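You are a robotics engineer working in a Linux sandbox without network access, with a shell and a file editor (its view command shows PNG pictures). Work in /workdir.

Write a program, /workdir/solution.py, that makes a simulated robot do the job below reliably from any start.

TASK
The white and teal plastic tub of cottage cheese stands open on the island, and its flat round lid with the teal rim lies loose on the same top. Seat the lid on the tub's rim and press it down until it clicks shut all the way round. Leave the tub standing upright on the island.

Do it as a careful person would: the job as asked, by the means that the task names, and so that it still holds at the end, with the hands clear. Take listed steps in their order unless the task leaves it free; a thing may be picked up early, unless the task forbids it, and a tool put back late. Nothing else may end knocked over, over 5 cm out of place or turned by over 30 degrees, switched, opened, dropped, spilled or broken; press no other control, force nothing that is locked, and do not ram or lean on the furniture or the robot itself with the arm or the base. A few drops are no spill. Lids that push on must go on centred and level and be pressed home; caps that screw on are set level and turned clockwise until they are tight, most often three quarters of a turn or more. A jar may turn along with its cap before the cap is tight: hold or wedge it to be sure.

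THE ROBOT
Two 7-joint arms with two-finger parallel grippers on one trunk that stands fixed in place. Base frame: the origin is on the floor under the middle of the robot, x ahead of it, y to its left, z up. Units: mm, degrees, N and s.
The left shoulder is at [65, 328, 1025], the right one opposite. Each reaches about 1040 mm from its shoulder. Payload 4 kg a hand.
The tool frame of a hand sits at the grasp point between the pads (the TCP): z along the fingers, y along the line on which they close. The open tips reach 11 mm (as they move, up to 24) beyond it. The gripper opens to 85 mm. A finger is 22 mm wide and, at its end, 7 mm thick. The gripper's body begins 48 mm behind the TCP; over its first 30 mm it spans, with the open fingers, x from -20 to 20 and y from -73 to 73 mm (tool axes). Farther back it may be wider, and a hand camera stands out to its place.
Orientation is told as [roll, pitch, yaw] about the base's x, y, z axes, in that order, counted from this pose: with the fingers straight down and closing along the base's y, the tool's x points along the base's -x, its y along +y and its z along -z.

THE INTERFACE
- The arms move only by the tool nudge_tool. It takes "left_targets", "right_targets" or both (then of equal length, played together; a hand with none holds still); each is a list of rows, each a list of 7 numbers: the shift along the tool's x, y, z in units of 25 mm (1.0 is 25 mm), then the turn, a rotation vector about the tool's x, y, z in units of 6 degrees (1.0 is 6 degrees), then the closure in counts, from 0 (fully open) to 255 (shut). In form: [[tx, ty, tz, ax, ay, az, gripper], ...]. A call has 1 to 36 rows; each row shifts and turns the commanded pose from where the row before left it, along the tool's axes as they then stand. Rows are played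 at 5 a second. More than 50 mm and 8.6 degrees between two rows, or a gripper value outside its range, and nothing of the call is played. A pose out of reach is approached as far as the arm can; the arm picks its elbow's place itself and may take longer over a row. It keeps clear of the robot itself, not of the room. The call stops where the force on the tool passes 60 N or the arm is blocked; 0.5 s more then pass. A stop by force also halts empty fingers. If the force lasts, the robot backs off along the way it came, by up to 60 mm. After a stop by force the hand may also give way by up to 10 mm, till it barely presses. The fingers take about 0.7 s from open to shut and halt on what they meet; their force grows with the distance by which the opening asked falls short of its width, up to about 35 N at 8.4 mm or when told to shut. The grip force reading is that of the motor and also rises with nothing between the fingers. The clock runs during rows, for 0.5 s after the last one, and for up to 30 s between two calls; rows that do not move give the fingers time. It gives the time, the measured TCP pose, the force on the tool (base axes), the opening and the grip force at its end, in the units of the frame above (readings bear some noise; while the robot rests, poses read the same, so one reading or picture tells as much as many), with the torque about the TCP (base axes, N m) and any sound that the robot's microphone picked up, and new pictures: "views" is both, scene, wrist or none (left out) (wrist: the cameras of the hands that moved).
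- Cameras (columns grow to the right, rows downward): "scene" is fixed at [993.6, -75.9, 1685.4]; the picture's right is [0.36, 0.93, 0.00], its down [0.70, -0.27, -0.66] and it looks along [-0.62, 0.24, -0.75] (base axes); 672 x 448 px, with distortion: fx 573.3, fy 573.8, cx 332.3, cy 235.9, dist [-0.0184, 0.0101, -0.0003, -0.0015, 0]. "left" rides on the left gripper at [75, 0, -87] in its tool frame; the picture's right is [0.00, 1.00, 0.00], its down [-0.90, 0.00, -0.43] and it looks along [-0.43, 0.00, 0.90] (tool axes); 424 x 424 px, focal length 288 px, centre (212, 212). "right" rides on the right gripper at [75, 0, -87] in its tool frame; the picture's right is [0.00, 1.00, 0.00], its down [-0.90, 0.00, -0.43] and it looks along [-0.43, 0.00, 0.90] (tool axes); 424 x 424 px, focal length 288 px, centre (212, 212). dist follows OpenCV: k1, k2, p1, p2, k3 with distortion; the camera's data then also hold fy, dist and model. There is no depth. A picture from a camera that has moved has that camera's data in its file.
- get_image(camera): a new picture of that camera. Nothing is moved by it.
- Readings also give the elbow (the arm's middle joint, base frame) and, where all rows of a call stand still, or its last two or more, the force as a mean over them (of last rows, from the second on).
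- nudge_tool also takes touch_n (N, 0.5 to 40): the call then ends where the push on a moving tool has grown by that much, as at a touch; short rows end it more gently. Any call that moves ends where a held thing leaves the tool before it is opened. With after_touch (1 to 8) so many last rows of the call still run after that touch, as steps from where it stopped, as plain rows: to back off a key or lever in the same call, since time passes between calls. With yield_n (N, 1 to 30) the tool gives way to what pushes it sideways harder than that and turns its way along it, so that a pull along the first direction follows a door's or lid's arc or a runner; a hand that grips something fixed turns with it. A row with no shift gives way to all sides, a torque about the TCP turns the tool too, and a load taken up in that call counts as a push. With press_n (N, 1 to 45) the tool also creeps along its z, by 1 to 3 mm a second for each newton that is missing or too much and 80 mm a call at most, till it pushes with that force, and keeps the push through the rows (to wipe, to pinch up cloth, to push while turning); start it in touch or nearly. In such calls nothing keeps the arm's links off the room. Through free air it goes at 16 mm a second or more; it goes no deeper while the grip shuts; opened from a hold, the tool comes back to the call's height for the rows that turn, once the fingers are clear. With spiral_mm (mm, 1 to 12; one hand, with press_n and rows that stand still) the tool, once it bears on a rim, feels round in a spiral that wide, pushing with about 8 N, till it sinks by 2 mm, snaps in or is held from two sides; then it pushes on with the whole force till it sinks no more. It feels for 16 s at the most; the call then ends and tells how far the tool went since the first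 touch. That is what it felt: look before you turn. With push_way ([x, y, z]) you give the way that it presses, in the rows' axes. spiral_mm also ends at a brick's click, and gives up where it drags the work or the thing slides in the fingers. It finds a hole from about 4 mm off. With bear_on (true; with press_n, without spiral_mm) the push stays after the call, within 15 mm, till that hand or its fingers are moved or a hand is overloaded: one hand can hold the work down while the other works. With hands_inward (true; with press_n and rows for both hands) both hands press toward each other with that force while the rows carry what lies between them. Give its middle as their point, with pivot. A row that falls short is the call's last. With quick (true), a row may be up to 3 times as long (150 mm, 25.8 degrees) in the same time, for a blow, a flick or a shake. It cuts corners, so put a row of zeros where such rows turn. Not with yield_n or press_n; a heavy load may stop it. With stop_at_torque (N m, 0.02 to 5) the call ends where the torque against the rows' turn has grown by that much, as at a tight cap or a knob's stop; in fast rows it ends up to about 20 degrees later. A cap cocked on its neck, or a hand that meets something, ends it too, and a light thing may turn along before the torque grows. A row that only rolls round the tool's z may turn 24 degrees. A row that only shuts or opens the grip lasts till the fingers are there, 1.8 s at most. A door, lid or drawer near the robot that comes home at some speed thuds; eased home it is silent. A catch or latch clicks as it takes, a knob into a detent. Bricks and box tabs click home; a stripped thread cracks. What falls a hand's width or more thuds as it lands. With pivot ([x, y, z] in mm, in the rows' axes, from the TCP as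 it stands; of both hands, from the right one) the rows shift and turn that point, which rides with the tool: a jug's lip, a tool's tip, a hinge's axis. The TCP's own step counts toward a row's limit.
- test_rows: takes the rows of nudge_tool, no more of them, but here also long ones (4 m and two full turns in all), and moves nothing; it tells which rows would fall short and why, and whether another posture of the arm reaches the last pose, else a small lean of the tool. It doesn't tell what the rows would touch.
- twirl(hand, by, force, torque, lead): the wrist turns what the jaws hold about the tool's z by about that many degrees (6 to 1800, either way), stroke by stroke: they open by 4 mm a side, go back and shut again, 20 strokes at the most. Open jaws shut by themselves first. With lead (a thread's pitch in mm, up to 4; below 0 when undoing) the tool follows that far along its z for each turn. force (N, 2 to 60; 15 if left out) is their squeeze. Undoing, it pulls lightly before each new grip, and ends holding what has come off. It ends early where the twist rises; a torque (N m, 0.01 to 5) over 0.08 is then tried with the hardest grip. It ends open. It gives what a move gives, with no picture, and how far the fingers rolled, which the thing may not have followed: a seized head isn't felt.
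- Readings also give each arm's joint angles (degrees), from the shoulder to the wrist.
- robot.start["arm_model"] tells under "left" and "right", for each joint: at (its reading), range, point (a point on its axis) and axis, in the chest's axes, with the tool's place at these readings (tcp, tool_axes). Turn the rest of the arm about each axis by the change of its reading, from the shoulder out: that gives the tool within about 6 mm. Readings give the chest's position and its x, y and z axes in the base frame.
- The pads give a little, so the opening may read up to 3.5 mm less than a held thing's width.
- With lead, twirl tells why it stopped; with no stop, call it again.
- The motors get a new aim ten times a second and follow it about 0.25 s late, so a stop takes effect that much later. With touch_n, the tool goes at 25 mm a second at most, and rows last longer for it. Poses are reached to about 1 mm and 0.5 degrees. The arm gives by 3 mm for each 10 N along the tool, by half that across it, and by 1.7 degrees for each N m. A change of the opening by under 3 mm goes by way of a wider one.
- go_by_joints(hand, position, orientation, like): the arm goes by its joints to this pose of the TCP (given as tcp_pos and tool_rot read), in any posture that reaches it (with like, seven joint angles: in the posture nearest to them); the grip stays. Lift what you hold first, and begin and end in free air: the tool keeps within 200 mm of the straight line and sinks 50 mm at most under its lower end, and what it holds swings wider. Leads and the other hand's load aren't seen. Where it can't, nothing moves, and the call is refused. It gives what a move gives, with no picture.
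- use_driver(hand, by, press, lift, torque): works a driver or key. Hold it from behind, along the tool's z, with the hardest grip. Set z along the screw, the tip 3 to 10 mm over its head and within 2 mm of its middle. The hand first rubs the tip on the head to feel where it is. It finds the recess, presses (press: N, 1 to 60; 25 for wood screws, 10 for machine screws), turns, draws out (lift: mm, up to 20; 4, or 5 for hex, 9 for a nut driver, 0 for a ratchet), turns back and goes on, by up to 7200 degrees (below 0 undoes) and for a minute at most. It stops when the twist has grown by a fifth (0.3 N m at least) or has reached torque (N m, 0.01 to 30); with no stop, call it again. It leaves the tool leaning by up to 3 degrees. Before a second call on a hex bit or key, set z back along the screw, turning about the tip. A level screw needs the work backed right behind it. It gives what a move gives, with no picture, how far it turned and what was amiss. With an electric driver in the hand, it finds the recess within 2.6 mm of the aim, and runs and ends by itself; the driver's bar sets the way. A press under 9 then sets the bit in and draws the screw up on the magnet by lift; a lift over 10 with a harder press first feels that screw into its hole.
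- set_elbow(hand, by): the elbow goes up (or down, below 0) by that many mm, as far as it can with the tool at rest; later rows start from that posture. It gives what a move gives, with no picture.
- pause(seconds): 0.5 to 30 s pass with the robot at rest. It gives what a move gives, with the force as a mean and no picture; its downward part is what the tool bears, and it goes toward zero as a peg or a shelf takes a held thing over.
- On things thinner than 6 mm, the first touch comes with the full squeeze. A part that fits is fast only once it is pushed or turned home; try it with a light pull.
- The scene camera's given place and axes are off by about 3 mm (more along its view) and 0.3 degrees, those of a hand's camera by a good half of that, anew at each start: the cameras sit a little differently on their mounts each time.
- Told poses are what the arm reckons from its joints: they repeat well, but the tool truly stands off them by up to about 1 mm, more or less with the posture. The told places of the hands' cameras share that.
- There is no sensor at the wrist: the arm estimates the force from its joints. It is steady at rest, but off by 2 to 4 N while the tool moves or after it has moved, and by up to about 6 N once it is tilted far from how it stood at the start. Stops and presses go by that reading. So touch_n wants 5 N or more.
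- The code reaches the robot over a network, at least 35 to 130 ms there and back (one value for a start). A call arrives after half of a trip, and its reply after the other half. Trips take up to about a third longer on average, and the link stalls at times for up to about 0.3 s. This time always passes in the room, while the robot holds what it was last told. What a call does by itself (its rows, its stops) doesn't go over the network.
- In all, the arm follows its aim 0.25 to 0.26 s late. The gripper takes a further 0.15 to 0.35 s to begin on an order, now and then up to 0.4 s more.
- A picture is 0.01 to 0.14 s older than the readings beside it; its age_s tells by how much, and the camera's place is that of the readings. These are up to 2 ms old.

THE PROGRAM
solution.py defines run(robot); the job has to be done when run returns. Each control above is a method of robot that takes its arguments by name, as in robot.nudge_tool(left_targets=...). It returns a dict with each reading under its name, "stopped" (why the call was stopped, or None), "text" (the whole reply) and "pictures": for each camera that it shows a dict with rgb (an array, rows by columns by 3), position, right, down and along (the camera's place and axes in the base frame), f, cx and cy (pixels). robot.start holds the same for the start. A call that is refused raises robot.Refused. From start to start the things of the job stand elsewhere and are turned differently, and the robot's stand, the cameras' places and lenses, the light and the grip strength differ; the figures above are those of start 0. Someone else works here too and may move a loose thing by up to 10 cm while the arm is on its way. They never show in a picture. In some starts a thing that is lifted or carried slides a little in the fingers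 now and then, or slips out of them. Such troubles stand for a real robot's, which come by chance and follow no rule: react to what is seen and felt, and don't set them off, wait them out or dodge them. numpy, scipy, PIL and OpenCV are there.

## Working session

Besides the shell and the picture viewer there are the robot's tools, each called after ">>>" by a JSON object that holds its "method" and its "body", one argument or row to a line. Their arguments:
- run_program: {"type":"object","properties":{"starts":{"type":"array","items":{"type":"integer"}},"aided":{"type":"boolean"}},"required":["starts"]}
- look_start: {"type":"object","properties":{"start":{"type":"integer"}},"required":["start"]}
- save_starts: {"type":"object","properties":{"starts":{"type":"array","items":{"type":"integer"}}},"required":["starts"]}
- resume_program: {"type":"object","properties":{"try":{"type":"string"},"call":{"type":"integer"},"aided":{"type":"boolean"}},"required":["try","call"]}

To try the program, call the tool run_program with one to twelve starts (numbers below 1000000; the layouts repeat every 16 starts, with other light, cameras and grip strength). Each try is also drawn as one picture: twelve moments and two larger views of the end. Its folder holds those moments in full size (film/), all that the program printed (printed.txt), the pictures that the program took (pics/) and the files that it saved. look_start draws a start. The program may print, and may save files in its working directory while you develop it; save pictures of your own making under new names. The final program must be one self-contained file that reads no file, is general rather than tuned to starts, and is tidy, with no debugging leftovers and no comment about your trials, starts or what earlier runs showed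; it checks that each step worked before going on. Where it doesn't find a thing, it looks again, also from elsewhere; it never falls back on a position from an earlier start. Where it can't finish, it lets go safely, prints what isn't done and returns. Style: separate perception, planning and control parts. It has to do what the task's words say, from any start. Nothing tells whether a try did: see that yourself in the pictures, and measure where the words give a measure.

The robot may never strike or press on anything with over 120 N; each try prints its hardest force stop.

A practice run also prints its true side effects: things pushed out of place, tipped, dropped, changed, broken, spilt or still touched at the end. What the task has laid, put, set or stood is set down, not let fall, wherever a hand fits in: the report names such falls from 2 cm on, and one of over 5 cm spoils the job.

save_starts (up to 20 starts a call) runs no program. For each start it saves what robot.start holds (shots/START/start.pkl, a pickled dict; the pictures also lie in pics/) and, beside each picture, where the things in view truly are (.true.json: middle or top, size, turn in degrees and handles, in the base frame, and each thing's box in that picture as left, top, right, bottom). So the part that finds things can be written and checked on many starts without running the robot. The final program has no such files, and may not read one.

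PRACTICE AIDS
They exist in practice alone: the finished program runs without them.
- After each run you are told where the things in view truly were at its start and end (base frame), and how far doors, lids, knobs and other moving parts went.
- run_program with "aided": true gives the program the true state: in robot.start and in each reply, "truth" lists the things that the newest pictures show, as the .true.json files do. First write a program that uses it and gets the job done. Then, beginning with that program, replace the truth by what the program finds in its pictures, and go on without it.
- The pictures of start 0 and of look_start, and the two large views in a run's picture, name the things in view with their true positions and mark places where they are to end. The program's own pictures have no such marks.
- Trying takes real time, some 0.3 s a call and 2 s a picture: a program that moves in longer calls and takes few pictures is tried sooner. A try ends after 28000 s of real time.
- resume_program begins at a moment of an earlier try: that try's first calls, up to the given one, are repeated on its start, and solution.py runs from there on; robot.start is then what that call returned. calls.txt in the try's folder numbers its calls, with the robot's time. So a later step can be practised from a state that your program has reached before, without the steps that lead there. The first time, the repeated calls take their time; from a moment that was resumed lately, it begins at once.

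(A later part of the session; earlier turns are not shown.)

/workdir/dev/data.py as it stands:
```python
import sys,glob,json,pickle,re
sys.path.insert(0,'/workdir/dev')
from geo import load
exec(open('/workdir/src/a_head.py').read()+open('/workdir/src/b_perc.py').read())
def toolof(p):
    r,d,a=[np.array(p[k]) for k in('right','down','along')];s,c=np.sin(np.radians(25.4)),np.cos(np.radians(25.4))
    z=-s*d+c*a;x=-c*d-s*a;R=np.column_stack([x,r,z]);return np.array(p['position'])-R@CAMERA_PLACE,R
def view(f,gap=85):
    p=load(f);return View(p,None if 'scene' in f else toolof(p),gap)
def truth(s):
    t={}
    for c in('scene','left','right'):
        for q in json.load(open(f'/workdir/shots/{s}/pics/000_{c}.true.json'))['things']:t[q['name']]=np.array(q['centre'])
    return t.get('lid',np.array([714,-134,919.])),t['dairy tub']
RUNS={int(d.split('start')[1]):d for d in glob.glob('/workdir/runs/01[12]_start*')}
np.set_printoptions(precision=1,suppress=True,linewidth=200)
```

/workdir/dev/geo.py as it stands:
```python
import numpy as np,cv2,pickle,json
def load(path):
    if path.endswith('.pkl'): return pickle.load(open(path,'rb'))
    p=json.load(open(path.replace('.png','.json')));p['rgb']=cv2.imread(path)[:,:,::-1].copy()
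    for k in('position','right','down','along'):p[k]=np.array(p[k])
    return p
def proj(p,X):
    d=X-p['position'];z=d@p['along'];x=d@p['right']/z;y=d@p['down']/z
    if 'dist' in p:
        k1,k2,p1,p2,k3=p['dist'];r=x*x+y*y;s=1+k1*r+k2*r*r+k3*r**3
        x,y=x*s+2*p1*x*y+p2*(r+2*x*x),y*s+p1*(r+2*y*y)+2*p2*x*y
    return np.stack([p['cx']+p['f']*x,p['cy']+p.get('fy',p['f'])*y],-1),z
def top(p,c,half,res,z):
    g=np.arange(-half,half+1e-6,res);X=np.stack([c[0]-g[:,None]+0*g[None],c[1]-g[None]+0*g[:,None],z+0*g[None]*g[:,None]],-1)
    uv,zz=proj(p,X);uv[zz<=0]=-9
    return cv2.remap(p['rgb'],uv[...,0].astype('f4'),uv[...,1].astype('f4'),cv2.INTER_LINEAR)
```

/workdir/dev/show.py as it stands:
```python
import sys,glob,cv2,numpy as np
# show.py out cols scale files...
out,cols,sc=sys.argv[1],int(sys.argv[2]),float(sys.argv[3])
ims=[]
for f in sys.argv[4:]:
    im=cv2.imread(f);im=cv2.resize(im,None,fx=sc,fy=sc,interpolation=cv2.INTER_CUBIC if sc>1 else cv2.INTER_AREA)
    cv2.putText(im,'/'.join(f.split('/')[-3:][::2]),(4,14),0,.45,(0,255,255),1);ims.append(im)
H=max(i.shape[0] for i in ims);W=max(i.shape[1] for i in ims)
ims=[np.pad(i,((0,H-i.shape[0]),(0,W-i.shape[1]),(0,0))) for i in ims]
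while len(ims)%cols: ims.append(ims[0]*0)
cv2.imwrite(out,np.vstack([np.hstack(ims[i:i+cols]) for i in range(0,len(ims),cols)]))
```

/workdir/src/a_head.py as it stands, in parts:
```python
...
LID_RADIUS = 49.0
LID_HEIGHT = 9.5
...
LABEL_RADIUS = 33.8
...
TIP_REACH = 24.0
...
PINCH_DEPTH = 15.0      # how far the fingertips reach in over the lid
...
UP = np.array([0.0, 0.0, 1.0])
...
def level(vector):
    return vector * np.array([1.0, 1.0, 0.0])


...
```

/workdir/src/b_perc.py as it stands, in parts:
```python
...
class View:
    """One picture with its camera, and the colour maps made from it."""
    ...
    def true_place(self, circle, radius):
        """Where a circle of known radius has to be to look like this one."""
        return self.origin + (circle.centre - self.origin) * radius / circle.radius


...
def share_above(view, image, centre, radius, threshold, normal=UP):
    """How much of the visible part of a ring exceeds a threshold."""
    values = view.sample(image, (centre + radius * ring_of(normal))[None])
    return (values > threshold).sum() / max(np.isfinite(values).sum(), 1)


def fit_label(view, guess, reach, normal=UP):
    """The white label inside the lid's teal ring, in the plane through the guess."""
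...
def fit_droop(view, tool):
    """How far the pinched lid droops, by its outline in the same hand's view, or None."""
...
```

```bash
cd /workdir; cat > dev/t20.py <<'EOF'
from data import *
dirs=[d for d in sorted(glob.glob('/workdir/runs/0[456]*_start*')) if int(d.split('/')[-1][:3]) in (49,50,51,52,53,54,61,62)]
for d in dirs:
    fs=[f for f in sorted(glob.glob(d+'/pics/*.png')) if 'scene' not in f]
    side=[f for f in fs if abs(toolof(load(f))[1][2,1])>0.5]
    if not side: continue
    f=side[0];p=load(f);tool=toolof(p);v=View(p,tool,33);pos,axes=tool
    middle=pos+(LID_RADIUS-PINCH_DEPTH+TIP_REACH+40)*level(axes[:,2])-90*UP
    sh=share_above(v,v.teal,middle+UP*LID_HEIGHT/2,LID_RADIUS-7,0.15)
    lab=fit_label(v,middle+UP*3.75,15.)
    e=None if lab is None else v.true_place(lab,LABEL_RADIUS)-(middle+UP*3.75)
    print(d.split('/')[-1],f.split('/')[-1],'y_up',int(np.sign(axes[2,1])),'share %.2f'%sh,middle, None if e is None else np.array([e@axes[:,2],e@axes[:,0],e[2]]))
EOF
cd dev; python3 t20.py
```

```text
049_start1040 050_right.png y_up 1 share 1.00 [ 624.  -137.9  917.6] [-1.6  0.6  1. ]
049_start1041 053_right.png y_up 1 share 1.00 [ 633.9 -146.5  919.1] [0.7 1.2 0.3]
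049_start1042 050_right.png y_up 1 share 1.00 [ 623.8 -137.5  919.2] [ 3.5 -3.2 -2.8]
049_start1043 050_right.png y_up 1 share 1.00 [ 631.7 -144.1  917.9] [ 0.6 -2.6 -0.6]
049_start1044 050_right.png y_up 1 share 1.00 [ 635.1 -218.2  916.5] [0.1 3.3 0.2]
049_start1045 050_right.png y_up 1 share 0.99 [ 669.3 -182.1  918.3] [-2.4  2.4 -1.1]
049_start1046 050_right.png y_up 1 share 0.97 [ 630.4 -212.   917.2] [-0.1 -3.7 -2.5]
049_start1047 050_right.png y_up 1 share 1.00 [ 665.3 -183.8  918.3] [ 2.2 -0.4 -0.8]
049_start1048 067_right.png y_up 1 share 1.00 [ 452.5 -228.7  918.6] [-0.9  3.7  0.1]
049_start1049 035_right.png y_up 1 share 1.00 [ 638.2 -141.6  918.6] [3.7 0.4 0.6]
049_start1050 050_right.png y_up 1 share 1.00 [ 631.1 -144.4  917.9] [-3.5 -1.6 -1.4]
049_start1051 050_right.png y_up 1 share 1.00 [ 607.4 -196.   918.7] [ 0.2 -4.2 -2.2]
050_start129607 035_right.png y_up 1 share 1.00 [ 672.6 -177.7  918.6] [ 1.1 -1.6 -0.6]
050_start183757 050_right.png y_up 1 share 1.00 [ 595.3 -185.2  918.8] [0.2 1.7 2.5]
050_start250089 050_right.png y_up 1 share 1.00 [ 631.5 -143.   918.1] [ 1.6 -0.9 -1.5]
050_start333338 050_right.png y_up 1 share 1.00 [ 630.8 -146.4  917.8] [ 0.8 -1.6 -0. ]
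050_start406702 036_right.png y_up 1 share 1.00 [ 630.  -132.8  918.8] [-1.9  3.6 -1.1]
050_start470945 052_right.png y_up 1 share 1.00 [ 628.7 -147.4  917.3] [ 3.4 -2.9  1.8]
050_start52012 051_right.png y_up 1 share 1.00 [ 623.7 -138.   917.8] [ 3.6 -1.   0.1]
050_start608411 050_right.png y_up 1 share 1.00 [ 595.7 -181.9  918.3] [ 1.2  1.  -0.1]
050_start777791 036_right.png y_up 1 share 0.76 [ 672.2 -175.1  918.1] [-2.5 -1.  -2.6]
050_start845124 036_right.png y_up 1 share 1.00 [ 636.9 -214.5  918.1] [ 2.6 -1.1 -0.2]
050_start91368 081_right.png y_up 1 share 1.00 [ 454.5 -234.4  918.1] [ 2.9 -1.1 -1. ]
050_start999990 050_right.png y_up 1 share 1.00 [ 631.6 -217.1  918. ] [ 2.1 -1.2 -1.9]
051_start100296 080_right.png y_up 1 share 1.00 [ 454.8 -235.7  918.5] [-0.5 -2.8 -1.4]
051_start159777 050_right.png y_up 1 share 1.00 [ 627.  -148.9  917.9] [ 1.5 -1.   0.1]
051_start341152 050_right.png y_up 1 share 1.00 [ 627.1 -139.2  918.2] [ 2.7 -1.  -0.1]
051_start385049 050_right.png y_up 1 share 1.00 [ 630.8 -147.2  919.3] [-0.3  1.   0.9]
051_start415602 050_right.png y_up 1 share 1.00 [ 626.4 -141.7  918.8] [-1.7  4.9 -0. ]
051_start52228 050_right.png y_up 1 share 0.68 [ 633.  -212.9  918.7] [-0.5 -4.6 -3.9]
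051_start563511 050_right.png y_up 1 share 1.00 [ 665.8 -182.7  918.1] [ 8.6 -3.9 -0.5]
051_start612698 035_right.png y_up 1 share 1.00 [ 639.4 -140.8  918.4] [ 0.2  3.1 -1. ]
051_start62427 036_right.png y_up 1 share 0.83 [ 616.2 -187.4  918.9] [-4.9 -1.5 -1.5]
051_start684147 050_right.png y_up 1 share 1.00 [ 630.4 -143.9  918.2] [-2.1  0.4 -0.5]
051_start77557 036_right.png y_up 1 share 0.72 [ 673.2 -174.   918. ] [-2.6 -1.5 -2.8]
051_start862774 036_right.png y_up 1 share 1.00 [ 636.2 -213.6  918.9] [-0.3  2.3  1.1]
052_start226734 050_right.png y_up 1 share 1.00 [ 628.4 -139.1  917.4] [0.5 4.7 1.2]
052_start253960 081_right.png y_up 1 share 1.00 [ 470.2 -237.1  918.3] [ 2.8 -3.  -0.1]
052_start40927 050_right.png y_up 1 share 1.00 [ 670.2 -183.1  917.7] [0.3 4.2 0.8]
052_start440084 051_right.png y_up 1 share 1.00 [ 629.8 -217.5  919.1] [1.1 1.  0.8]
052_start446748 050_right.png y_up 1 share 1.00 [ 626.6 -140.3  917.7] [-2.6  3.1  1.6]
052_start456305 050_right.png y_up 1 share 1.00 [ 634.  -145.3  918.8] [-1.2  0.3 -1. ]
052_start533693 050_right.png y_up 1 share 1.00 [ 597.3 -180.6  918.6] [ 1.2 -0.6 -1.5]
052_start579418 036_right.png y_up 1 share 0.99 [ 641.9 -142.7  918.5] [-2.4  3.1 -1.1]
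052_start74855 035_right.png y_up 1 share 0.96 [ 673.4 -175.7  918.1] [ 3.6 -2.9 -4.2]
052_start91713 035_right.png y_up 1 share 1.00 [ 639.  -143.8  917.5] [ 3.8 -0.2 -0.4]
052_start955500 036_right.png y_up 1 share 1.00 [ 626.2 -133.3  917.8] [ 0.  -1.5 -0.3]
052_start96713 050_right.png y_up 1 share 1.00 [ 630.  -146.5  918.6] [-1.6  0.5 -1.3]
053_start200723 036_right.png y_up 1 share 1.00 [ 634.  -144.1  916.4] [ 0.8 -0.6  1.4]
053_start475384 067_right.png y_up 1 share 1.00 [ 458.7 -229.7  917.2] [1.6 2.  2.4]
053_start475967 036_right.png y_up 1 share 1.00 [ 674.2 -174.9  918.4] [-0.6  2.4  0.2]
053_start489863 035_right.png y_up 1 share 1.00 [ 673.1 -178.2  917.9] [2.8 1.5 3. ]
053_start534096 050_right.png y_up 1 share 1.00 [ 624.7 -142.1  918.6] [4.2 1.4 2.7]
053_start588563 050_right.png y_up 1 share 1.00 [ 632.2 -145.8  917.8] [-0.5 -1.4 -1.6]
053_start617506 050_right.png y_up 1 share 1.00 [ 625.  -135.7  918.4] [-0.  -2.7 -1.6]
053_start820758 049_right.png y_up 1 share 1.00 [ 631.2 -218.1  918.3] [ 2.2  0.  -2.1]
053_start898177 050_right.png y_up 1 share 1.00 [ 634.4 -146.3  918.9] [ 5.3  0.3 -1.3]
053_start900084 035_right.png y_up 1 share 1.00 [ 634.3 -216.4  917.1] [ 6.3 -0.7  1.6]
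053_start909394 035_right.png y_up 1 share 1.00 [ 625.2 -132.6  918.6] [ 4.7 -7.1 -3.1]
053_start970709 050_right.png y_up 1 share 1.00 [ 666.8 -182.6  917.9] [1.8 0.9 0.9]
054_start100300 050_right.png y_up 1 share 1.00 [ 623.3 -136.6  918.3] [ 0.6 -2.7 -1.1]
054_start150287 051_right.png y_up 1 share 1.00 [ 668.7 -177.5  918.1] [ 2.8 -3.6 -2.2]
054_start195220 051_right.png y_up 1 share 1.00 [ 633.1 -216.   918.6] [ 0.7 -0.5 -2.2]
054_start196827 051_right.png y_up 1 share 1.00 [ 611.3 -198.2  918.1] [-0.4  0.6  0.3]
054_start319742 050_right.png y_up 1 share 1.00 [ 629.5 -135.9  917.6] [ 2.3  0.9 -0.8]
054_start469885 037_right.png y_up 1 share 1.00 [ 615.8 -187.2  918. ] [-2.7 -0.7 -1.4]
054_start500471 050_right.png y_up 1 share 0.75 [ 671.3 -180.4  918.5] [-4.7  1.7 -1.5]
054_start538374 050_right.png y_up 1 share 1.00 [ 632.6 -217.5  919.2] [ 2.1 -0.2 -1.8]
054_start645385 050_right.png y_up 1 share 1.00 [ 630.4 -143.2  918. ] [ 0.7 -2.6 -1.1]
054_start662072 081_right.png y_up 1 share 1.00 [ 450.6 -234.2  918.8] [ 2.5  0.3 -2.1]
054_start833098 050_right.png y_up 1 share 1.00 [ 632.5 -147.   917.6] [-1.1  2.3  1.7]
054_start844549 036_right.png y_up 1 share 1.00 [ 671.  -178.8  918.7] [-0.  -1.4 -1.2]
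061_start19518 050_right.png y_up 1 share 1.00 [ 624.5 -136.2  918.3] [-3.9  1.9 -1.3]
061_start305586 050_right.png y_up 1 share 0.96 [ 625.2 -137.9  918.3] [-2.4 -0.2 -2.3]
061_start323232 050_right.png y_up 1 share 0.39 [ 626.8 -137.1  918.5] [ 0.8 -1.5 -6.2]
061_start399202 050_right.png y_up 1 share 1.00 [ 628.  -136.8  919. ] [ 2.7 -1.2 -0.8]
061_start445921 049_right.png y_up 1 share 1.00 [ 634.6 -147.4  918.4] [1.4 0.5 1.7]
061_start557427 050_right.png y_up 1 share 1.00 [ 626.2 -147.9  917.7] [ 7.3 -8.2 -0.3]
061_start622399 036_right.png y_up 1 share 1.00 [ 671.9 -175.8  918.3] [ 1.9 -1.6 -0.6]
061_start818840 081_right.png y_up 1 share 1.00 [ 451.2 -234.7  918.1] [-0.5 -0.6 -0.9]
061_start871545 036_right.png y_up 1 share 1.00 [ 637.4 -141.9  918.3] [-1.4  2.4 -0.6]
061_start89210 049_right.png y_up 1 share 1.00 [ 632.1 -147.2  917.2] [2.4 1.5 1.5]
061_start937382 036_right.png y_up 1 share 0.97 [ 636.9 -211.2  919. ] [-0.1 -4.2 -2.5]
061_start971385 036_right.png y_up 1 share 1.00 [ 636.1 -138.9  916.8] [-0.3 -3.7 -0.5]
062_start138229 050_right.png y_up 1 share 1.00 [ 665.8 -180.9  918.6] [ 0.6  0.6 -0.4]
062_start16362 036_right.png y_up 1 share 1.00 [ 637.1 -144.6  918. ] [ 2.9  0.9 -0.4]
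062_start202919 050_right.png y_up 1 share 1.00 [ 668.6 -184.6  919. ] [-0.   1.5  1.4]
062_start233387 050_right.png y_up 1 share 1.00 [ 596.1 -182.3  918.5] [-3.3  3.3 -0.7]
062_start27583 050_right.png y_up 1 share 1.00 [ 666.8 -182.7  918.1] [ 4.1 -2.2 -1.2]
062_start281976 066_right.png y_up 1 share 1.00 [ 473.8 -231.1  917.8] [-3.   0.2 -0.9]
062_start377076 050_right.png y_up 1 share 1.00 [ 630.6 -217.4  918.6] [0.1 0.3 0.7]
062_start467769 050_right.png y_up 1 share 1.00 [ 633.5 -143.1  917.3] [-1.9  2.5  0.7]
062_start478749 050_right.png y_up 1 share 1.00 [ 610.6 -193.7  917.9] [-1.7 -0.5  0.3]
062_start651884 036_right.png y_up 1 share 1.00 [ 630.4 -134.6  917.9] [-1.   3.2 -1.5]
062_start762822 035_right.png y_up 1 share 1.00 [ 635.4 -210.7  917.9] [ 3.1 -4.7 -0.4]
062_start947070 050_right.png y_up 1 share 0.82 [ 629.1 -138.2  918.6] [-6.   5.3  0.3]
```

View /workdir/runs/061_start323232/film.png

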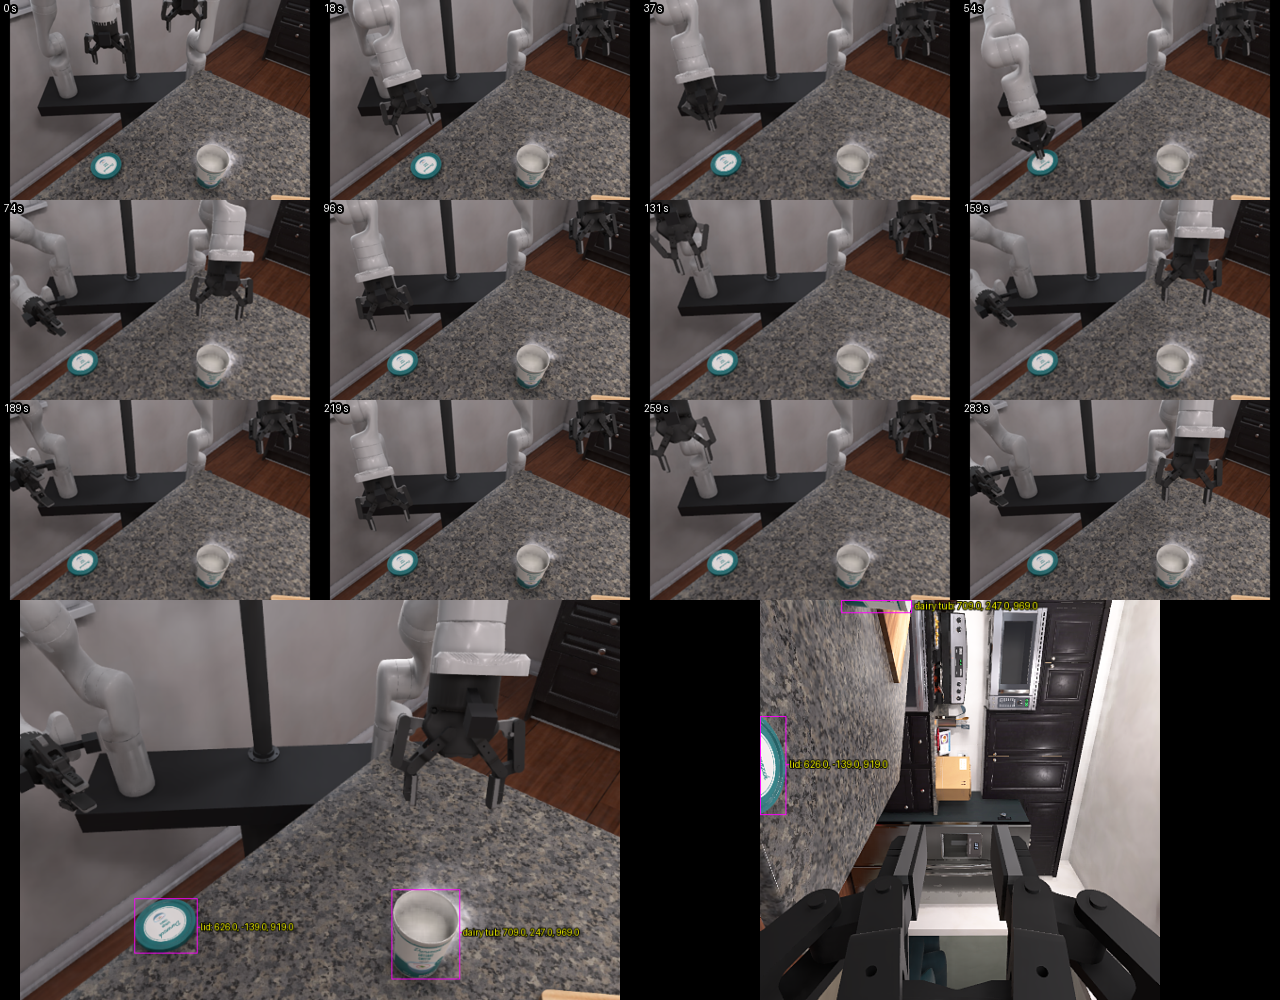

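```bash
cd /workdir; cat > dev/t21.py <<'EOF'
from data import *
from multiprocessing import Pool
dirs=[d for d in sorted(glob.glob('/workdir/runs/0[456]*_start*')) if int(d.split('/')[-1][:3]) in (49,50,51,52,53,54,61,62)]
def one(d):
    fs=[f for f in sorted(glob.glob(d+'/pics/*.png')) if 'scene' not in f]
    side=[f for f in fs if abs(toolof(load(f))[1][2,1])>0.5]
    if len(side)<2: return None
    f=side[0];p=load(f);tool=toolof(p);v=View(p,tool,33);pos,axes=tool
    middle=pos+(LID_RADIUS-PINCH_DEPTH+TIP_REACH+40)*level(axes[:,2])-90*UP
    lab=fit_label(v,middle+UP*3.75,15.)
    e=None if lab is None else v.true_place(lab,LABEL_RADIUS)-(middle+UP*3.75)
    out=[]
    for f in side[1:7]:
        p=load(f);out.append(fit_droop(View(p,toolof(p),9.5),toolof(p)))
    return d.split('/')[-1],None if e is None else np.array([e@axes[:,2],e@axes[:,0],e[2]]),out,'Setback' in open(d+'/printed.txt').read()
with Pool(4) as P: R=[r for r in P.map(one,dirs) if r]
for r in sorted(R,key=lambda r:-(r[2][0] or 0)): print(*r)
EOF
cd dev; nproc; time python3 t21.py
```

```text
2
061_start557427 [ 7.3 -8.2 -0.3] [38, 38, None] True
053_start900084 [ 6.3 -0.7  1.6] [30, 36, 35, 35] False
049_start1046 [-0.1 -3.7 -2.5] [19, 18, 18, 18] False
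053_start617506 [-0.  -2.7 -1.6] [18, 17, 18, 17] False
061_start445921 [1.4 0.5 1.7] [17, 17, 18, 18] False
052_start96713 [-1.6  0.5 -1.3] [16, 17, 17, 16] False
051_start62427 [-4.9 -1.5 -1.5] [13, 8, 8, 7] False
053_start200723 [ 0.8 -0.6  1.4] [12, 12, 11, 9] False
051_start415602 [-1.7  4.9 -0. ] [8, None, None, None, None, 1] True
062_start16362 [ 2.9  0.9 -0.4] [8, None, None, 1, 1, 3] True
062_start762822 [ 3.1 -4.7 -0.4] [8, 7, 5, 4] False
062_start377076 [0.1 0.3 0.7] [7, 3, 4, 4] False
049_start1044 [0.1 3.3 0.2] [3, 4, 2, 4] False
051_start77557 [-2.6 -1.5 -2.8] [3, 3, 3, 3] False
052_start74855 [ 3.6 -2.9 -4.2] [3, 3, 3, 3] False
050_start129607 [ 1.1 -1.6 -0.6] [2, 4, 3, 4] False
050_start250089 [ 1.6 -0.9 -1.5] [2, 2, 2, 2] False
050_start777791 [-2.5 -1.  -2.6] [2, 5, 5, 5] False
050_start91368 [ 2.9 -1.1 -1. ] [2, -1, -1, -1] False
051_start612698 [ 0.2  3.1 -1. ] [2, 2, 2, 2] False
052_start440084 [1.1 1.  0.8] [2, 3, 3, 3] False
052_start456305 [-1.2  0.3 -1. ] [2, 2, 2, 2] False
052_start579418 [-2.4  3.1 -1.1] [2, 1, 2, 2] False
052_start955500 [ 0.  -1.5 -0.3] [2, 2, 3, 3] False
053_start475967 [-0.6  2.4  0.2] [2, 2, 2, 2] False
053_start588563 [-0.5 -1.4 -1.6] [2, 1, 1, 1] False
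054_start195220 [ 0.7 -0.5 -2.2] [2, 4, 4, 4] False
054_start500471 [-4.7  1.7 -1.5] [2, 3, 3, 3, 3] False
054_start645385 [ 0.7 -2.6 -1.1] [2, 2, 3, 3] False
061_start399202 [ 2.7 -1.2 -0.8] [2, 2, 2, 2] False
061_start89210 [2.4 1.5 1.5] [2, 1, 2, 2] False
062_start138229 [ 0.6  0.6 -0.4] [2, 2, 1, 1] False
062_start233387 [-3.3  3.3 -0.7] [2, 3, 3, 3] False
062_start281976 [-3.   0.2 -0.9] [2, -1, -1, 2] False
062_start478749 [-1.7 -0.5  0.3] [2, 4, 3, 3] False
049_start1041 [0.7 1.2 0.3] [1, 2, 2, 2] False
049_start1047 [ 2.2 -0.4 -0.8] [1, 0, -1, 0] False
049_start1048 [-0.9  3.7  0.1] [1, 2, 0, 1] False
049_start1049 [3.7 0.4 0.6] [1, 2, 2, 2] False
050_start406702 [-1.9  3.6 -1.1] [1, 2, 0, -1] False
050_start608411 [ 1.2  1.  -0.1] [1, 1, 1, 0] False
050_start999990 [ 2.1 -1.2 -1.9] [1, 1, 1, 1] False
051_start100296 [-0.5 -2.8 -1.4] [1, 2, 1, 1] False
051_start385049 [-0.3  1.   0.9] [1, 0, 3, 3] False
051_start52228 [-0.5 -4.6 -3.9] [1, 1, 1, 1] False
051_start684147 [-2.1  0.4 -0.5] [1, 1, 2, 2] False
051_start862774 [-0.3  2.3  1.1] [1, 1, 1, 1] False
052_start226734 [0.5 4.7 1.2] [1, 0, 1, 0] False
052_start40927 [0.3 4.2 0.8] [1, 3, 2, 2, 2, 2] True
052_start446748 [-2.6  3.1  1.6] [1, -1, 1, 2] False
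052_start533693 [ 1.2 -0.6 -1.5] [1, 1, 1, 1] False
053_start489863 [2.8 1.5 3. ] [1, 2, 1, 2] False
053_start534096 [4.2 1.4 2.7] [1, 1, 1, 1] False
053_start820758 [ 2.2  0.  -2.1] [1, 1, 1, 0] False
053_start898177 [ 5.3  0.3 -1.3] [1, 1, 1, 1] False
054_start100300 [ 0.6 -2.7 -1.1] [1, -1, -1, 2] False
054_start150287 [ 2.8 -3.6 -2.2] [1, 2, 3, 3, 0, 3] False
054_start319742 [ 2.3  0.9 -0.8] [1, 1, 1, 1] False
054_start469885 [-2.7 -0.7 -1.4] [1, 4, 4, 4] False
054_start538374 [ 2.1 -0.2 -1.8] [1, 1, 2, 1] False
054_start662072 [ 2.5  0.3 -2.1] [1, 1, 1, 1] False
054_start833098 [-1.1  2.3  1.7] [1, 0, 1, 1] False
054_start844549 [-0.  -1.4 -1.2] [1, 3, 1, 3] False
061_start19518 [-3.9  1.9 -1.3] [1, 4, 3, 3] False
061_start622399 [ 1.9 -1.6 -0.6] [1, 1, 3, 3] False
061_start818840 [-0.5 -0.6 -0.9] [1, -1, 1, 1] False
062_start202919 [-0.   1.5  1.4] [1, 2, 2, 1] False
062_start651884 [-1.   3.2 -1.5] [1, 2, 4, 2] False
062_start947070 [-6.   5.3  0.3] [1, 5, 5, 5] False
049_start1040 [-1.6  0.6  1. ] [0, 4, 3, 4] False
049_start1042 [ 3.5 -3.2 -2.8] [0, 1, 0, 0] False
049_start1045 [-2.4  2.4 -1.1] [0, 2, 2, 2] False
049_start1050 [-3.5 -1.6 -1.4] [0, 2, 3, 3] False
049_start1051 [ 0.2 -4.2 -2.2] [0, -1, 0, 1, 1, 1] False
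050_start183757 [0.2 1.7 2.5] [0, 3, 3, 3] False
050_start470945 [ 3.4 -2.9  1.8] [None, 0, 1, 1, 1] False
050_start52012 [ 3.6 -1.   0.1] [0, 1, 1, 0] False
050_start845124 [ 2.6 -1.1 -0.2] [0, 2, 3, 2] False
051_start159777 [ 1.5 -1.   0.1] [0, -1, 0, 0] False
051_start341152 [ 2.7 -1.  -0.1] [0, 2, 2, -1] False
051_start563511 [ 8.6 -3.9 -0.5] [0, 1, 3, 1, 2] False
052_start253960 [ 2.8 -3.  -0.1] [0, 0, -1, -1] False
052_start91713 [ 3.8 -0.2 -0.4] [0, 1, 1, 2] False
053_start475384 [1.6 2.  2.4] [0, 1, 0, 0] False
053_start970709 [1.8 0.9 0.9] [0, -1, -1, -1] False
054_start196827 [-0.4  0.6  0.3] [0, -1, 2, 1] False
061_start305586 [-2.4 -0.2 -2.3] [0, 0, 1, 2] False
061_start323232 [ 0.8 -1.5 -6.2] [None, None, None, None, None, None] True
061_start937382 [-0.1 -4.2 -2.5] [0, 1, 1, 3] False
061_start971385 [-0.3 -3.7 -0.5] [0, 1, 2, 2] False
062_start27583 [ 4.1 -2.2 -1.2] [0, 0, 0, -1] False
062_start467769 [-1.9  2.5  0.7] [0, 2, 3, 3] False
049_start1043 [ 0.6 -2.6 -0.6] [-1, 0, 0, 2] False
050_start333338 [ 0.8 -1.6 -0. ] [-1, 0, 2, 2] False
053_start909394 [ 4.7 -7.1 -3.1] [-1, -1, 1, 0] False
061_start871545 [-1.4  2.4 -0.6] [-1, 2, 2, 3] False
real	0m29.750s
user	0m58.393s
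sys	0m0.606s
```

```bash
cd /workdir; d=runs/061_start557427/pics; python3 dev/show.py dev/v.png 3 1 $d/040_right.png $d/050_right.png $d/058_right.png $d/062_right.png $d/072_right.png
```

```text
(no output)
```

View /workdir/dev/v.png

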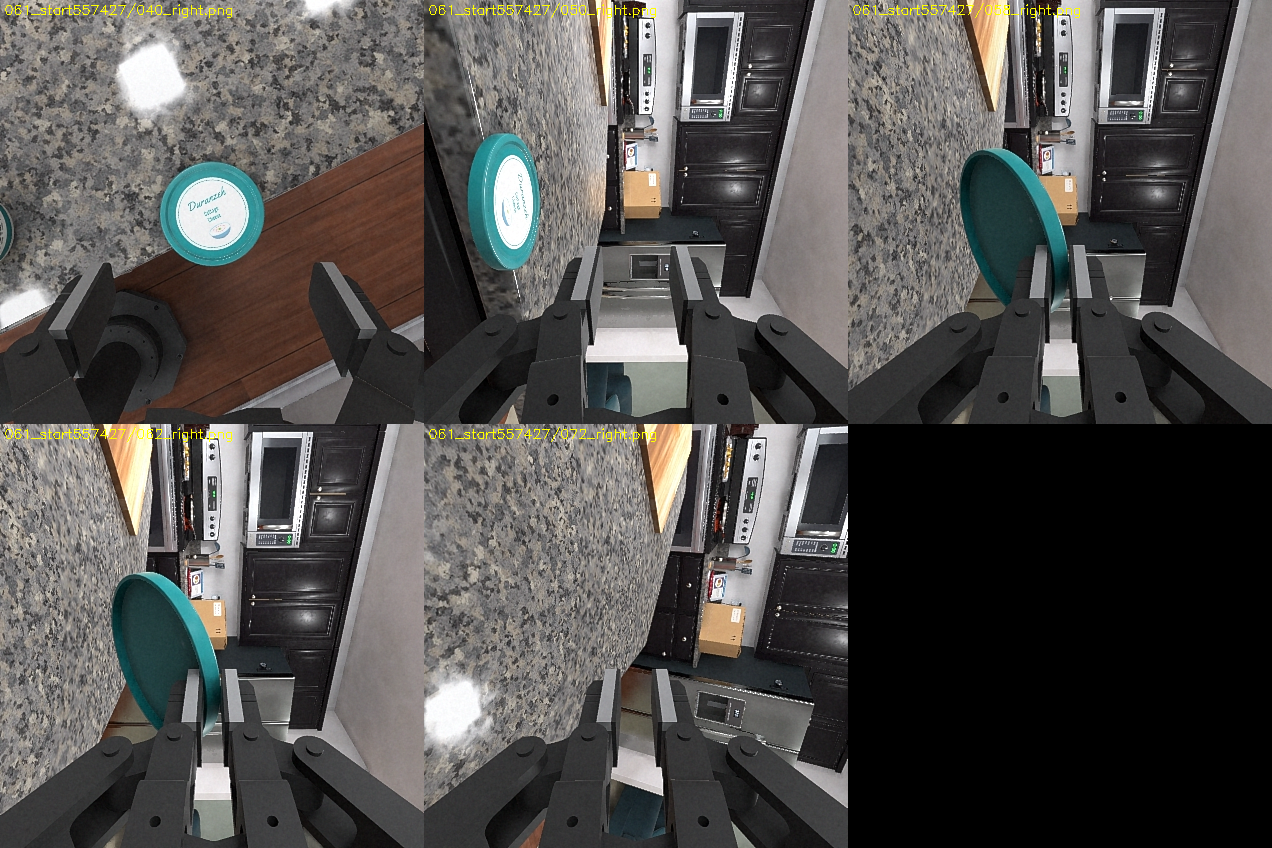

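```bash
cd /workdir; for f in dev/solution_24of24.py dev/solution_v2.py dev/solution_v3.py; do echo "== $f"; grep -n -A22 "def put_back" $f; done; cat dev/dbg.py; cat dev/fault.py; for d in runs/0*; do if grep -q "def put_back" $d/solution.py 2>/dev/null; then echo $d $(sed -n '/def put_back/,/^$/p' $d/solution.py | md5sum | cut -c1-6); fi; done | awk '{split($1,a,"_"); k=a[1]" "$2; if(k!=p) print k; p=k}'
```

```text
== dev/solution_24of24.py
1315:    def put_back(self, arm):
1316-        """Lay the held lid down on the island, further in than it was picked up."""
1317-        place = plan_lift(arm.model, self.picked_at, self.rim)[-1]
1318-        self.park(self.other(arm))
1319-        self.stand_back(arm, place)
1320-        axes = sideways_axes(heading_of(arm.aim.axes[:, 2]), LAYING_PITCH, arm.y_up)
1321-        arm.move(at_height(place, self.table + 80), axes, step=15.0)
1322-        arm.touch_down(45.0)
1323-        arm.grip(LOOSE)
1324-        arm.move_by(-45 * axes[:, 2], step=4.0)
1325-        arm.rise(self.table + CARRY_HEIGHT + 30)
1326-
1327-    def recover(self, last):
1328-        """Withdraw. A lid that is still held gets one more try before it is laid down."""
1329-        self.withdraw()
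1330-        if self.carrier() is not None and (last or self.hold_retried):
1331-            self.put_back(self.carrier())
1332-        self.hold_retried = self.carrier() is not None
1333-
1334-
1335-def run(robot):
1336-    job = Job(robot)
1337-    for attempt in range(1, ATTEMPTS + 1):
== dev/solution_v2.py
1334:    def put_back(self, arm):
1335-        """Lay the held lid down on the island, further in than it was picked up."""
1336-        place = plan_lift(arm.model, self.picked_at, self.rim)[-1]
1337-        self.park(self.other(arm))
1338-        self.stand_back(arm, place)
1339-        axes = sideways_axes(heading_of(arm.aim.axes[:, 2]), LAYING_PITCH, arm.y_up)
1340-        arm.move(at_height(place, self.table + 80), axes, step=15.0)
1341-        arm.touch_down(45.0)
1342-        arm.grip(LOOSE)
1343-        arm.move_by(-45 * axes[:, 2], step=4.0)
1344-        arm.rise(self.table + CARRY_HEIGHT + 30)
1345-
1346-    def recover(self, last):
1347-        """Withdraw. A lid that is still held gets one more try before it is laid down."""
1348-        self.withdraw()
1349-        if self.carrier() is not None and (last or self.hold_retried):
1350-            self.put_back(self.carrier())
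1351-        self.hold_retried = self.carrier() is not None
1352-
1353-
1354-def run(robot):
1355-    job = Job(robot)
1356-    for attempt in range(1, ATTEMPTS + 1):
== dev/solution_v3.py
1335:    def put_back(self, arm):
1336-        """Lay the held lid down on the island, further in than it was picked up."""
1337-        place = plan_lift(arm.model, self.picked_at, self.rim)[-1]
1338-        self.park(self.other(arm))
1339-        self.stand_back(arm, place)
1340-        axes = sideways_axes(heading_of(arm.aim.axes[:, 2]), LAYING_PITCH, arm.y_up)
1341-        arm.move(at_height(place, self.table + 80), axes, step=15.0)
1342-        arm.touch_down(45.0)
1343-        arm.grip(LOOSE)
1344-        arm.move_by(-45 * axes[:, 2], step=4.0)
1345-        arm.rise(self.table + CARRY_HEIGHT + 30)
1346-
1347-    def recover(self, last):
1348-        """Withdraw. A lid that is still held gets one more try before it is laid down."""
1349-        self.withdraw()
1350-        if self.carrier() is not None and (last or self.hold_retried):
1351-            self.put_back(self.carrier())
1352-        self.hold_retried = self.carrier() is not None
1353-
1354-
1355-def run(robot):
1356-    job = Job(robot)
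1357-    for attempt in range(1, ATTEMPTS + 1):


# ---- dev only ----
np.set_printoptions(precision=1, suppress=True, linewidth=200)
_last={}
_call0=Link.call
def _watch(self,control,**a):
    r=_call0(self,control,**a)
    for q in r.get('truth',[]):
        if q['name'] in('lid','dairy tub'):
            c=np.array(q['centre']);o=_last.get(q['name'])
            if o is not None and q['name']!='lid' and length(c-o['centre'])>6: print('   >> TUB MOVED',o['centre'],c,self.readings['t'])
            _last[q['name']]=q
    if r.get('heard'): print('   heard',r['heard'],r['t'],{k:v for k,v in a.items() if k in('press_n','touch_n','spiral_mm')})
    st=r.get('stopped')
    if st and 'as much as was asked' not in st: print('   stop',r['t'],st[:130])
    for k in r:
        if 'out of reach' in k: print('   reach',r['t'],k[:5],str(r[k])[:120])
    return r
Link.call=_watch
def _truth(job):
    return ' '.join(f"{k[-3:]}{[int(v) for v in q['centre']]}t{q['tilt']}" for k,q in sorted(_last.items()))
def _wrap(name):
    f=getattr(Job,name)
    def g(self,*a,**k):
        try: r=f(self,*a,**k)
        except Setback as e:
            print('!!',self.link.readings['t'],name,e,_truth(self));raise
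        o=r
        if name=='choose_pinch': o=(r[1].side,round(r[0].cost),r[0].spot.round().tolist(),round(heading_of(r[0].axes[:,2])),int(r[0].axes[2,1]))
        if name=='locate_lid': o=(r.top,r.face_up)
        if name=='lid_on_tub': o=r-self.rim
        if name=='press_at': o=(round(self.watcher.fingertip[2],1),self.watcher._reading('wrist_force'))
        if name=='drag' and r: o=round(r,1)
        if name in('locate_tub','bring_to_tub'): o=self.rim
        if name=='hook_on': o=self.other(self.watcher)._reading('joint angles').round()
        print(f"{self.link.readings['t']:.0f}",name,o,_truth(self));return r
    setattr(Job,name,g)
for _n in _TRACE: _wrap(_n)

# ---- fault injection (dev only) ----
import traceback
_run=run
def _once(name,fault,after=False):
    f=getattr(Job,name);state={'n':0}
    def g(self,*a,**k):
        if state['n']==0 and not after:
            state['n']=1;r=fault(self,*a,**k)
            if r is not None: a=r
        out=f(self,*a,**k)
        if state['n']==0 and after:
            state['n']=1;fault(self,*a,**k)
        return out
    setattr(Job,name,g)
def _drop(job,arm,*a):
    arm.grip(100);arm.try_move(arm.aim.position-40*arm.aim.axes[:,2]);arm.grip(SHUT);arm.view()
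    print('   INJECT drop',_truth(job))
def _flipdrop(job,arm,*a):
    arm.roll_over();arm.move_by(-110*UP);_drop(job,arm)
def _dropover(job,arm,*a):
    h=job.hook_pose(arm,0);arm.move(h.position+14*UP+_OFF@np.array([level(h.axes[:,2]),np.cross(UP,h.axes[:,2])]),h.axes);_drop(job,arm)
def _rimoff(job,arm,*a):
    job.rim=job.rim+np.array([-50,70,0]);print('   INJECT rim')
def _lidoff(job,arm,middle,face_up,axes):
    print('   INJECT lid');return (arm,middle+70*np.cross(UP,axes[:,2]),face_up,axes)
def _sag(job,arm,*a):
    arm.grip(_SAG);arm.grip(SHUT);arm.view();print('   INJECT sag',arm.gap,_truth(job))
def _never(job,*a,**k): raise Setback('injected')
_OFF=np.array([0,0.]);_SAG=210
def run(robot):
    global _OFF,_SAG,plan_pinch
    tub=[q for q in robot.start['truth'] if q['name']=='dairy tub'][0]['centre']
    key=min(_KEYS,key=lambda k:length(np.array(_KEYS[k])-tub[:2]));mode=_MODES.get(key,'');print('MODE',key,mode)
    m=mode.split() or [""]
    if m[0]=='drop': _once('bring_to_tub',_drop)
    if m[0]=='flip': _once('bring_to_tub',_flipdrop)
    if m[0]=='beside': _once('hook_on',_drop)
    if m[0]=='over': _OFF=np.array(m[1:],float);_once('hook_on',_dropover)
    if m[0]=='rim': _once('bring_to_tub',_rimoff)
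    if m[0]=='lid': _once('pick_up',_lidoff)
    if m[0]=='sag': _SAG=int(m[1]);_once('bring_to_tub',_sag)
    if m[0]=='never':
        lu=Job.line_up;c2={'n':0}
        def l2(self,arm):
            c2['n']+=1
            if c2['n']<=int(m[1]): raise Setback('injected')
            return lu(self,arm)
        Job.line_up=l2
    if m[0]=='left':
        pp=plan_pinch;plan_pinch=lambda model,*a: pp(model,*a) if model.shoulder[1]>0 else None
    if m[0]=='blind':
        fl=Job.lid_in;cnt={'n':0}
        def li(self,v):
            cnt['n']+=1
            return None if cnt['n']<=int(m[1]) else fl(self,v)
        Job.lid_in=li
    _run(robot)
_KEYS={0:(709,247),1:(498,257),2:(479,175),3:(545,59),4:(774,223),5:(637,131),6:(544,95),7:(737,262),8:(701,-67),9:(778,-21),10:(452,398),11:(593,104)}
runs/027 79c004
runs/028 79c004
runs/029 79c004
runs/030 79c004
runs/031 79c004
runs/032 79c004
runs/033 79c004
runs/034 79c004
runs/035 79c004
runs/036 79c004
runs/037 79c004
runs/038 79c004
runs/039 79c004
runs/040 79c004
runs/041 79c004
runs/042 025423
runs/043 025423
runs/044 025423
runs/045 677fb4
runs/046 677fb4
runs/047 677fb4
runs/048 677fb4
runs/049 473d19
runs/050 473d19
runs/051 473d19
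runs/052 473d19
runs/053 473d19
runs/054 473d19
runs/058 473d19
runs/059 473d19
runs/060 473d19
runs/061 473d19
runs/062 473d19
```

```bash
cd /workdir; for r in 041 044 048; do d=$(ls -d runs/${r}_* | head -1); echo == $d; sed -n '/def put_back/,/^$/p' $d/solution.py; done; for d in runs/04[0-8]_*; do echo "--- $d"; grep -i "MODE\|Setback\|Not done\|put_back\|shut all" $d/printed.txt | cut -c1-150; done | head -150
```

```text
== runs/041_start4
    def put_back(self, arm):
        """Lay the held lid down where it was picked up."""
        position, axes = self.picked_at
        axes = sideways_axes(heading_of(axes[:, 2]), 0, np.sign(arm.aim.axes[2, 1]))
        arm.move(at_height(position + 30 * axes[:, 2], self.table + CARRY_HEIGHT), axes)
        arm.move(position + 8 * axes[:, 2] + 20 * UP, step=15.0)
        arm.try_move(position + 8 * axes[:, 2], step=4.0)
        arm.grip(AJAR)

== runs/044_start2
    def put_back(self, arm):
        """Lay the held lid down where it was picked up."""
        position, axes = self.picked_at
        self.stand_back(arm, 30.0)
        arm.move(position + 8 * axes[:, 2] + 20 * UP, step=15.0)
        arm.try_move(position + 8 * axes[:, 2], step=4.0)
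        arm.grip(AJAR)

== runs/048_start28
    def put_back(self, arm):
        """Lay the held lid down on the island, further in than it was picked up."""
        place = plan_lift(arm.model, self.picked_at, self.rim)[-1]
        self.park(self.other(arm))
        self.stand_back(arm, place)
        axes = sideways_axes(heading_of(arm.aim.axes[:, 2]), LAYING_PITCH, arm.y_up)
        arm.move(at_height(place, self.table + 80), axes, step=15.0)
        arm.touch_down(45.0)
        arm.grip(LOOSE)
        arm.move_by(-45 * axes[:, 2], step=4.0)
        self.rise(arm, self.table + CARRY_HEIGHT + 30)

--- runs/040_start26
--- runs/041_start4
--- runs/042_start0
MODE 0 left
Setback: the left hand did not get there (left hand out of reach, approached as far as the arm can: row 16 (row 16: the arm would meet the other arm; 
The lid is shut all round and the tub stands on the island.
--- runs/042_start1
MODE 1 left
Setback: the left hand did not get there (left hand out of reach, approached as far as the arm can: row 3 (row 3: joint 4 at its end (1 is at the shou
The lid is shut all round and the tub stands on the island.
--- runs/042_start10
MODE 10 left
Setback: the left hand did not get there (left hand out of reach, approached as far as the arm can: row 11 (row 11: joint 4 at its end (1 is at the sh
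Setback: the left hand did not get there (left hand out of reach, approached as far as the arm can: row 1 (row 1: joint 4 at its end (1 is at the shou
Setback: the left hand did not get there (left hand out of reach, approached as far as the arm can: row 1 (row 1: joint 4 at its end (1 is at the shou
Setback: the left hand did not get there (left hand out of reach, approached as far as the arm can: row 1 (row 1: joint 4 at its end (1 is at the shou
Not done: the lid is not shut on the tub.
--- runs/042_start11
MODE 11 over -15 -12
Setback: the lid has slipped out of the fingers.
The lid is shut all round and the tub stands on the island.
--- runs/042_start2
MODE 2 over 20 -10
Setback: the lid has slipped out of the fingers.
Setback: the lid does not lie on the tub.
Setback: the lid is nowhere to be seen.
Setback: the lid is nowhere to be seen.
Not done: the lid is not shut on the tub.
--- runs/042_start3
MODE 3 over 18 0
Setback: the lid has slipped out of the fingers.
The lid is shut all round and the tub stands on the island.
--- runs/042_start4
MODE 4 over -12 15
Setback: the lid has slipped out of the fingers.
The lid is shut all round and the tub stands on the island.
--- runs/042_start5
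MODE 5 sag 214
Setback: the lid has slipped out of the fingers.
The lid is shut all round and the tub stands on the island.
--- runs/042_start6
MODE 6 sag 211
Setback: the lid has slipped out of the fingers.
The lid is shut all round and the tub stands on the island.
--- runs/042_start7
MODE 7 sag 217
Setback: the lid has slipped out of the fingers.
Setback: the held lid cannot be seen.
Setback: the held lid cannot be seen.
Setback: the held lid cannot be seen.
Not done: the lid is not shut on the tub.
--- runs/042_start8
MODE 8 drop
Setback: the lid has slipped out of the fingers.
Setback: the right hand did not get there (stopped in row 15 (right hand): the held thing left the tool; the commanded pose is now the measured one).
Setback: the lid has slipped out of the fingers.
The lid is shut all round and the tub stands on the island.
--- runs/042_start9
MODE 9 beside
Setback: the lid has slipped out of the fingers.
The lid is shut all round and the tub stands on the island.
--- runs/043_start2
--- runs/044_start2
--- runs/045_start0
MODE 0 never 2
Setback: injected.
Setback: injected.
110 put_back None tub[709, 247, 969]t0 lid[688, -75, 919]t0
The lid is shut all round and the tub stands on the island.
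--- runs/045_start1
MODE 1 flip
Setback: the lid has slipped out of the fingers.
The lid is shut all round and the tub stands on the island.
--- runs/045_start10
MODE 10 left
Setback: the left hand did not get there (left hand out of reach, approached as far as the arm can: row 2 (row 2: joint 4 at its end (1 is at the shou
Setback: the left hand did not get there (left hand out of reach, approached as far as the arm can: row 1 (row 1: joint 4 at its end (1 is at the shou
115 put_back None tub[452, 398, 969]t0 lid[638, -197, 942]t30
Setback: the lid is nowhere to be seen.
Setback: the lid is nowhere to be seen.
Setback: the lid is nowhere to be seen.
Setback: the lid is nowhere to be seen.
Not done: the lid is not shut on the tub.
--- runs/045_start11
MODE 11 over 15 -15
Setback: the lid has slipped out of the fingers.
Setback: the lid does not lie on the tub.
The lid is shut all round and the tub stands on the island.
--- runs/045_start2
MODE 2 never 2
Setback: injected.
Setback: injected.
108 put_back None tub[479, 175, 969]t0 lid[689, -77, 919]t0
The lid is shut all round and the tub stands on the island.
--- runs/045_start3
MODE 3 drop
Setback: the lid has slipped out of the fingers.
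The lid is shut all round and the tub stands on the island.
--- runs/045_start4
MODE 4 over -12 15
Setback: the lid has slipped out of the fingers.
The lid is shut all round and the tub stands on the island.
--- runs/045_start5
MODE 5 over 22 8
Setback: the lid has slipped out of the fingers.
The lid is shut all round and the tub stands on the island.
--- runs/045_start6
MODE 6 never 9
Setback: injected.
Setback: injected.
94 put_back None tub[544, 95, 969]t0 lid[699, -149, 919]t0
Setback: injected.
Setback: injected.
209 put_back None tub[544, 95, 969]t0 lid[697, -152, 919]t0
Setback: injected.
Setback: injected.
324 put_back None tub[544, 95, 969]t0 lid[695, -154, 919]t0
Not done: the lid is not shut on the tub.
--- runs/045_start7
MODE 7 drop
Setback: the lid has slipped out of the fingers.
The lid is shut all round and the tub stands on the island.
--- runs/045_start8
MODE 8 drop
Setback: the lid has slipped out of the fingers.
Setback: the right hand did not roll over (stopped in row 6 (right hand): the held thing left the tool; the commanded pose is now the measured one).
The lid is shut all round and the tub stands on the island.
--- runs/045_start9
MODE 9 never 2
Setback: injected.
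Setback: injected.
108 put_back None tub[778, -21, 969]t0 lid[672, -106, 919]t0
The lid is shut all round and the tub stands on the island.
--- runs/046_start0
MODE 0 over -14 -8
Setback: the lid has slipped out of the fingers.
The lid is shut all round and the tub stands on the island.
--- runs/046_start11
MODE 11 over 15 -15
Setback: the lid has slipped out of the fingers.
The lid is shut all round and the tub stands on the island.
--- runs/046_start2
MODE 2 over 5 14
Setback: the lid has slipped out of the fingers.
The lid is shut all round and the tub stands on the island.
--- runs/046_start3
MODE 3 over 12 0
Setback: the lid has slipped out of the fingers.
The lid is shut all round and the tub stands on the island.
--- runs/046_start5
```

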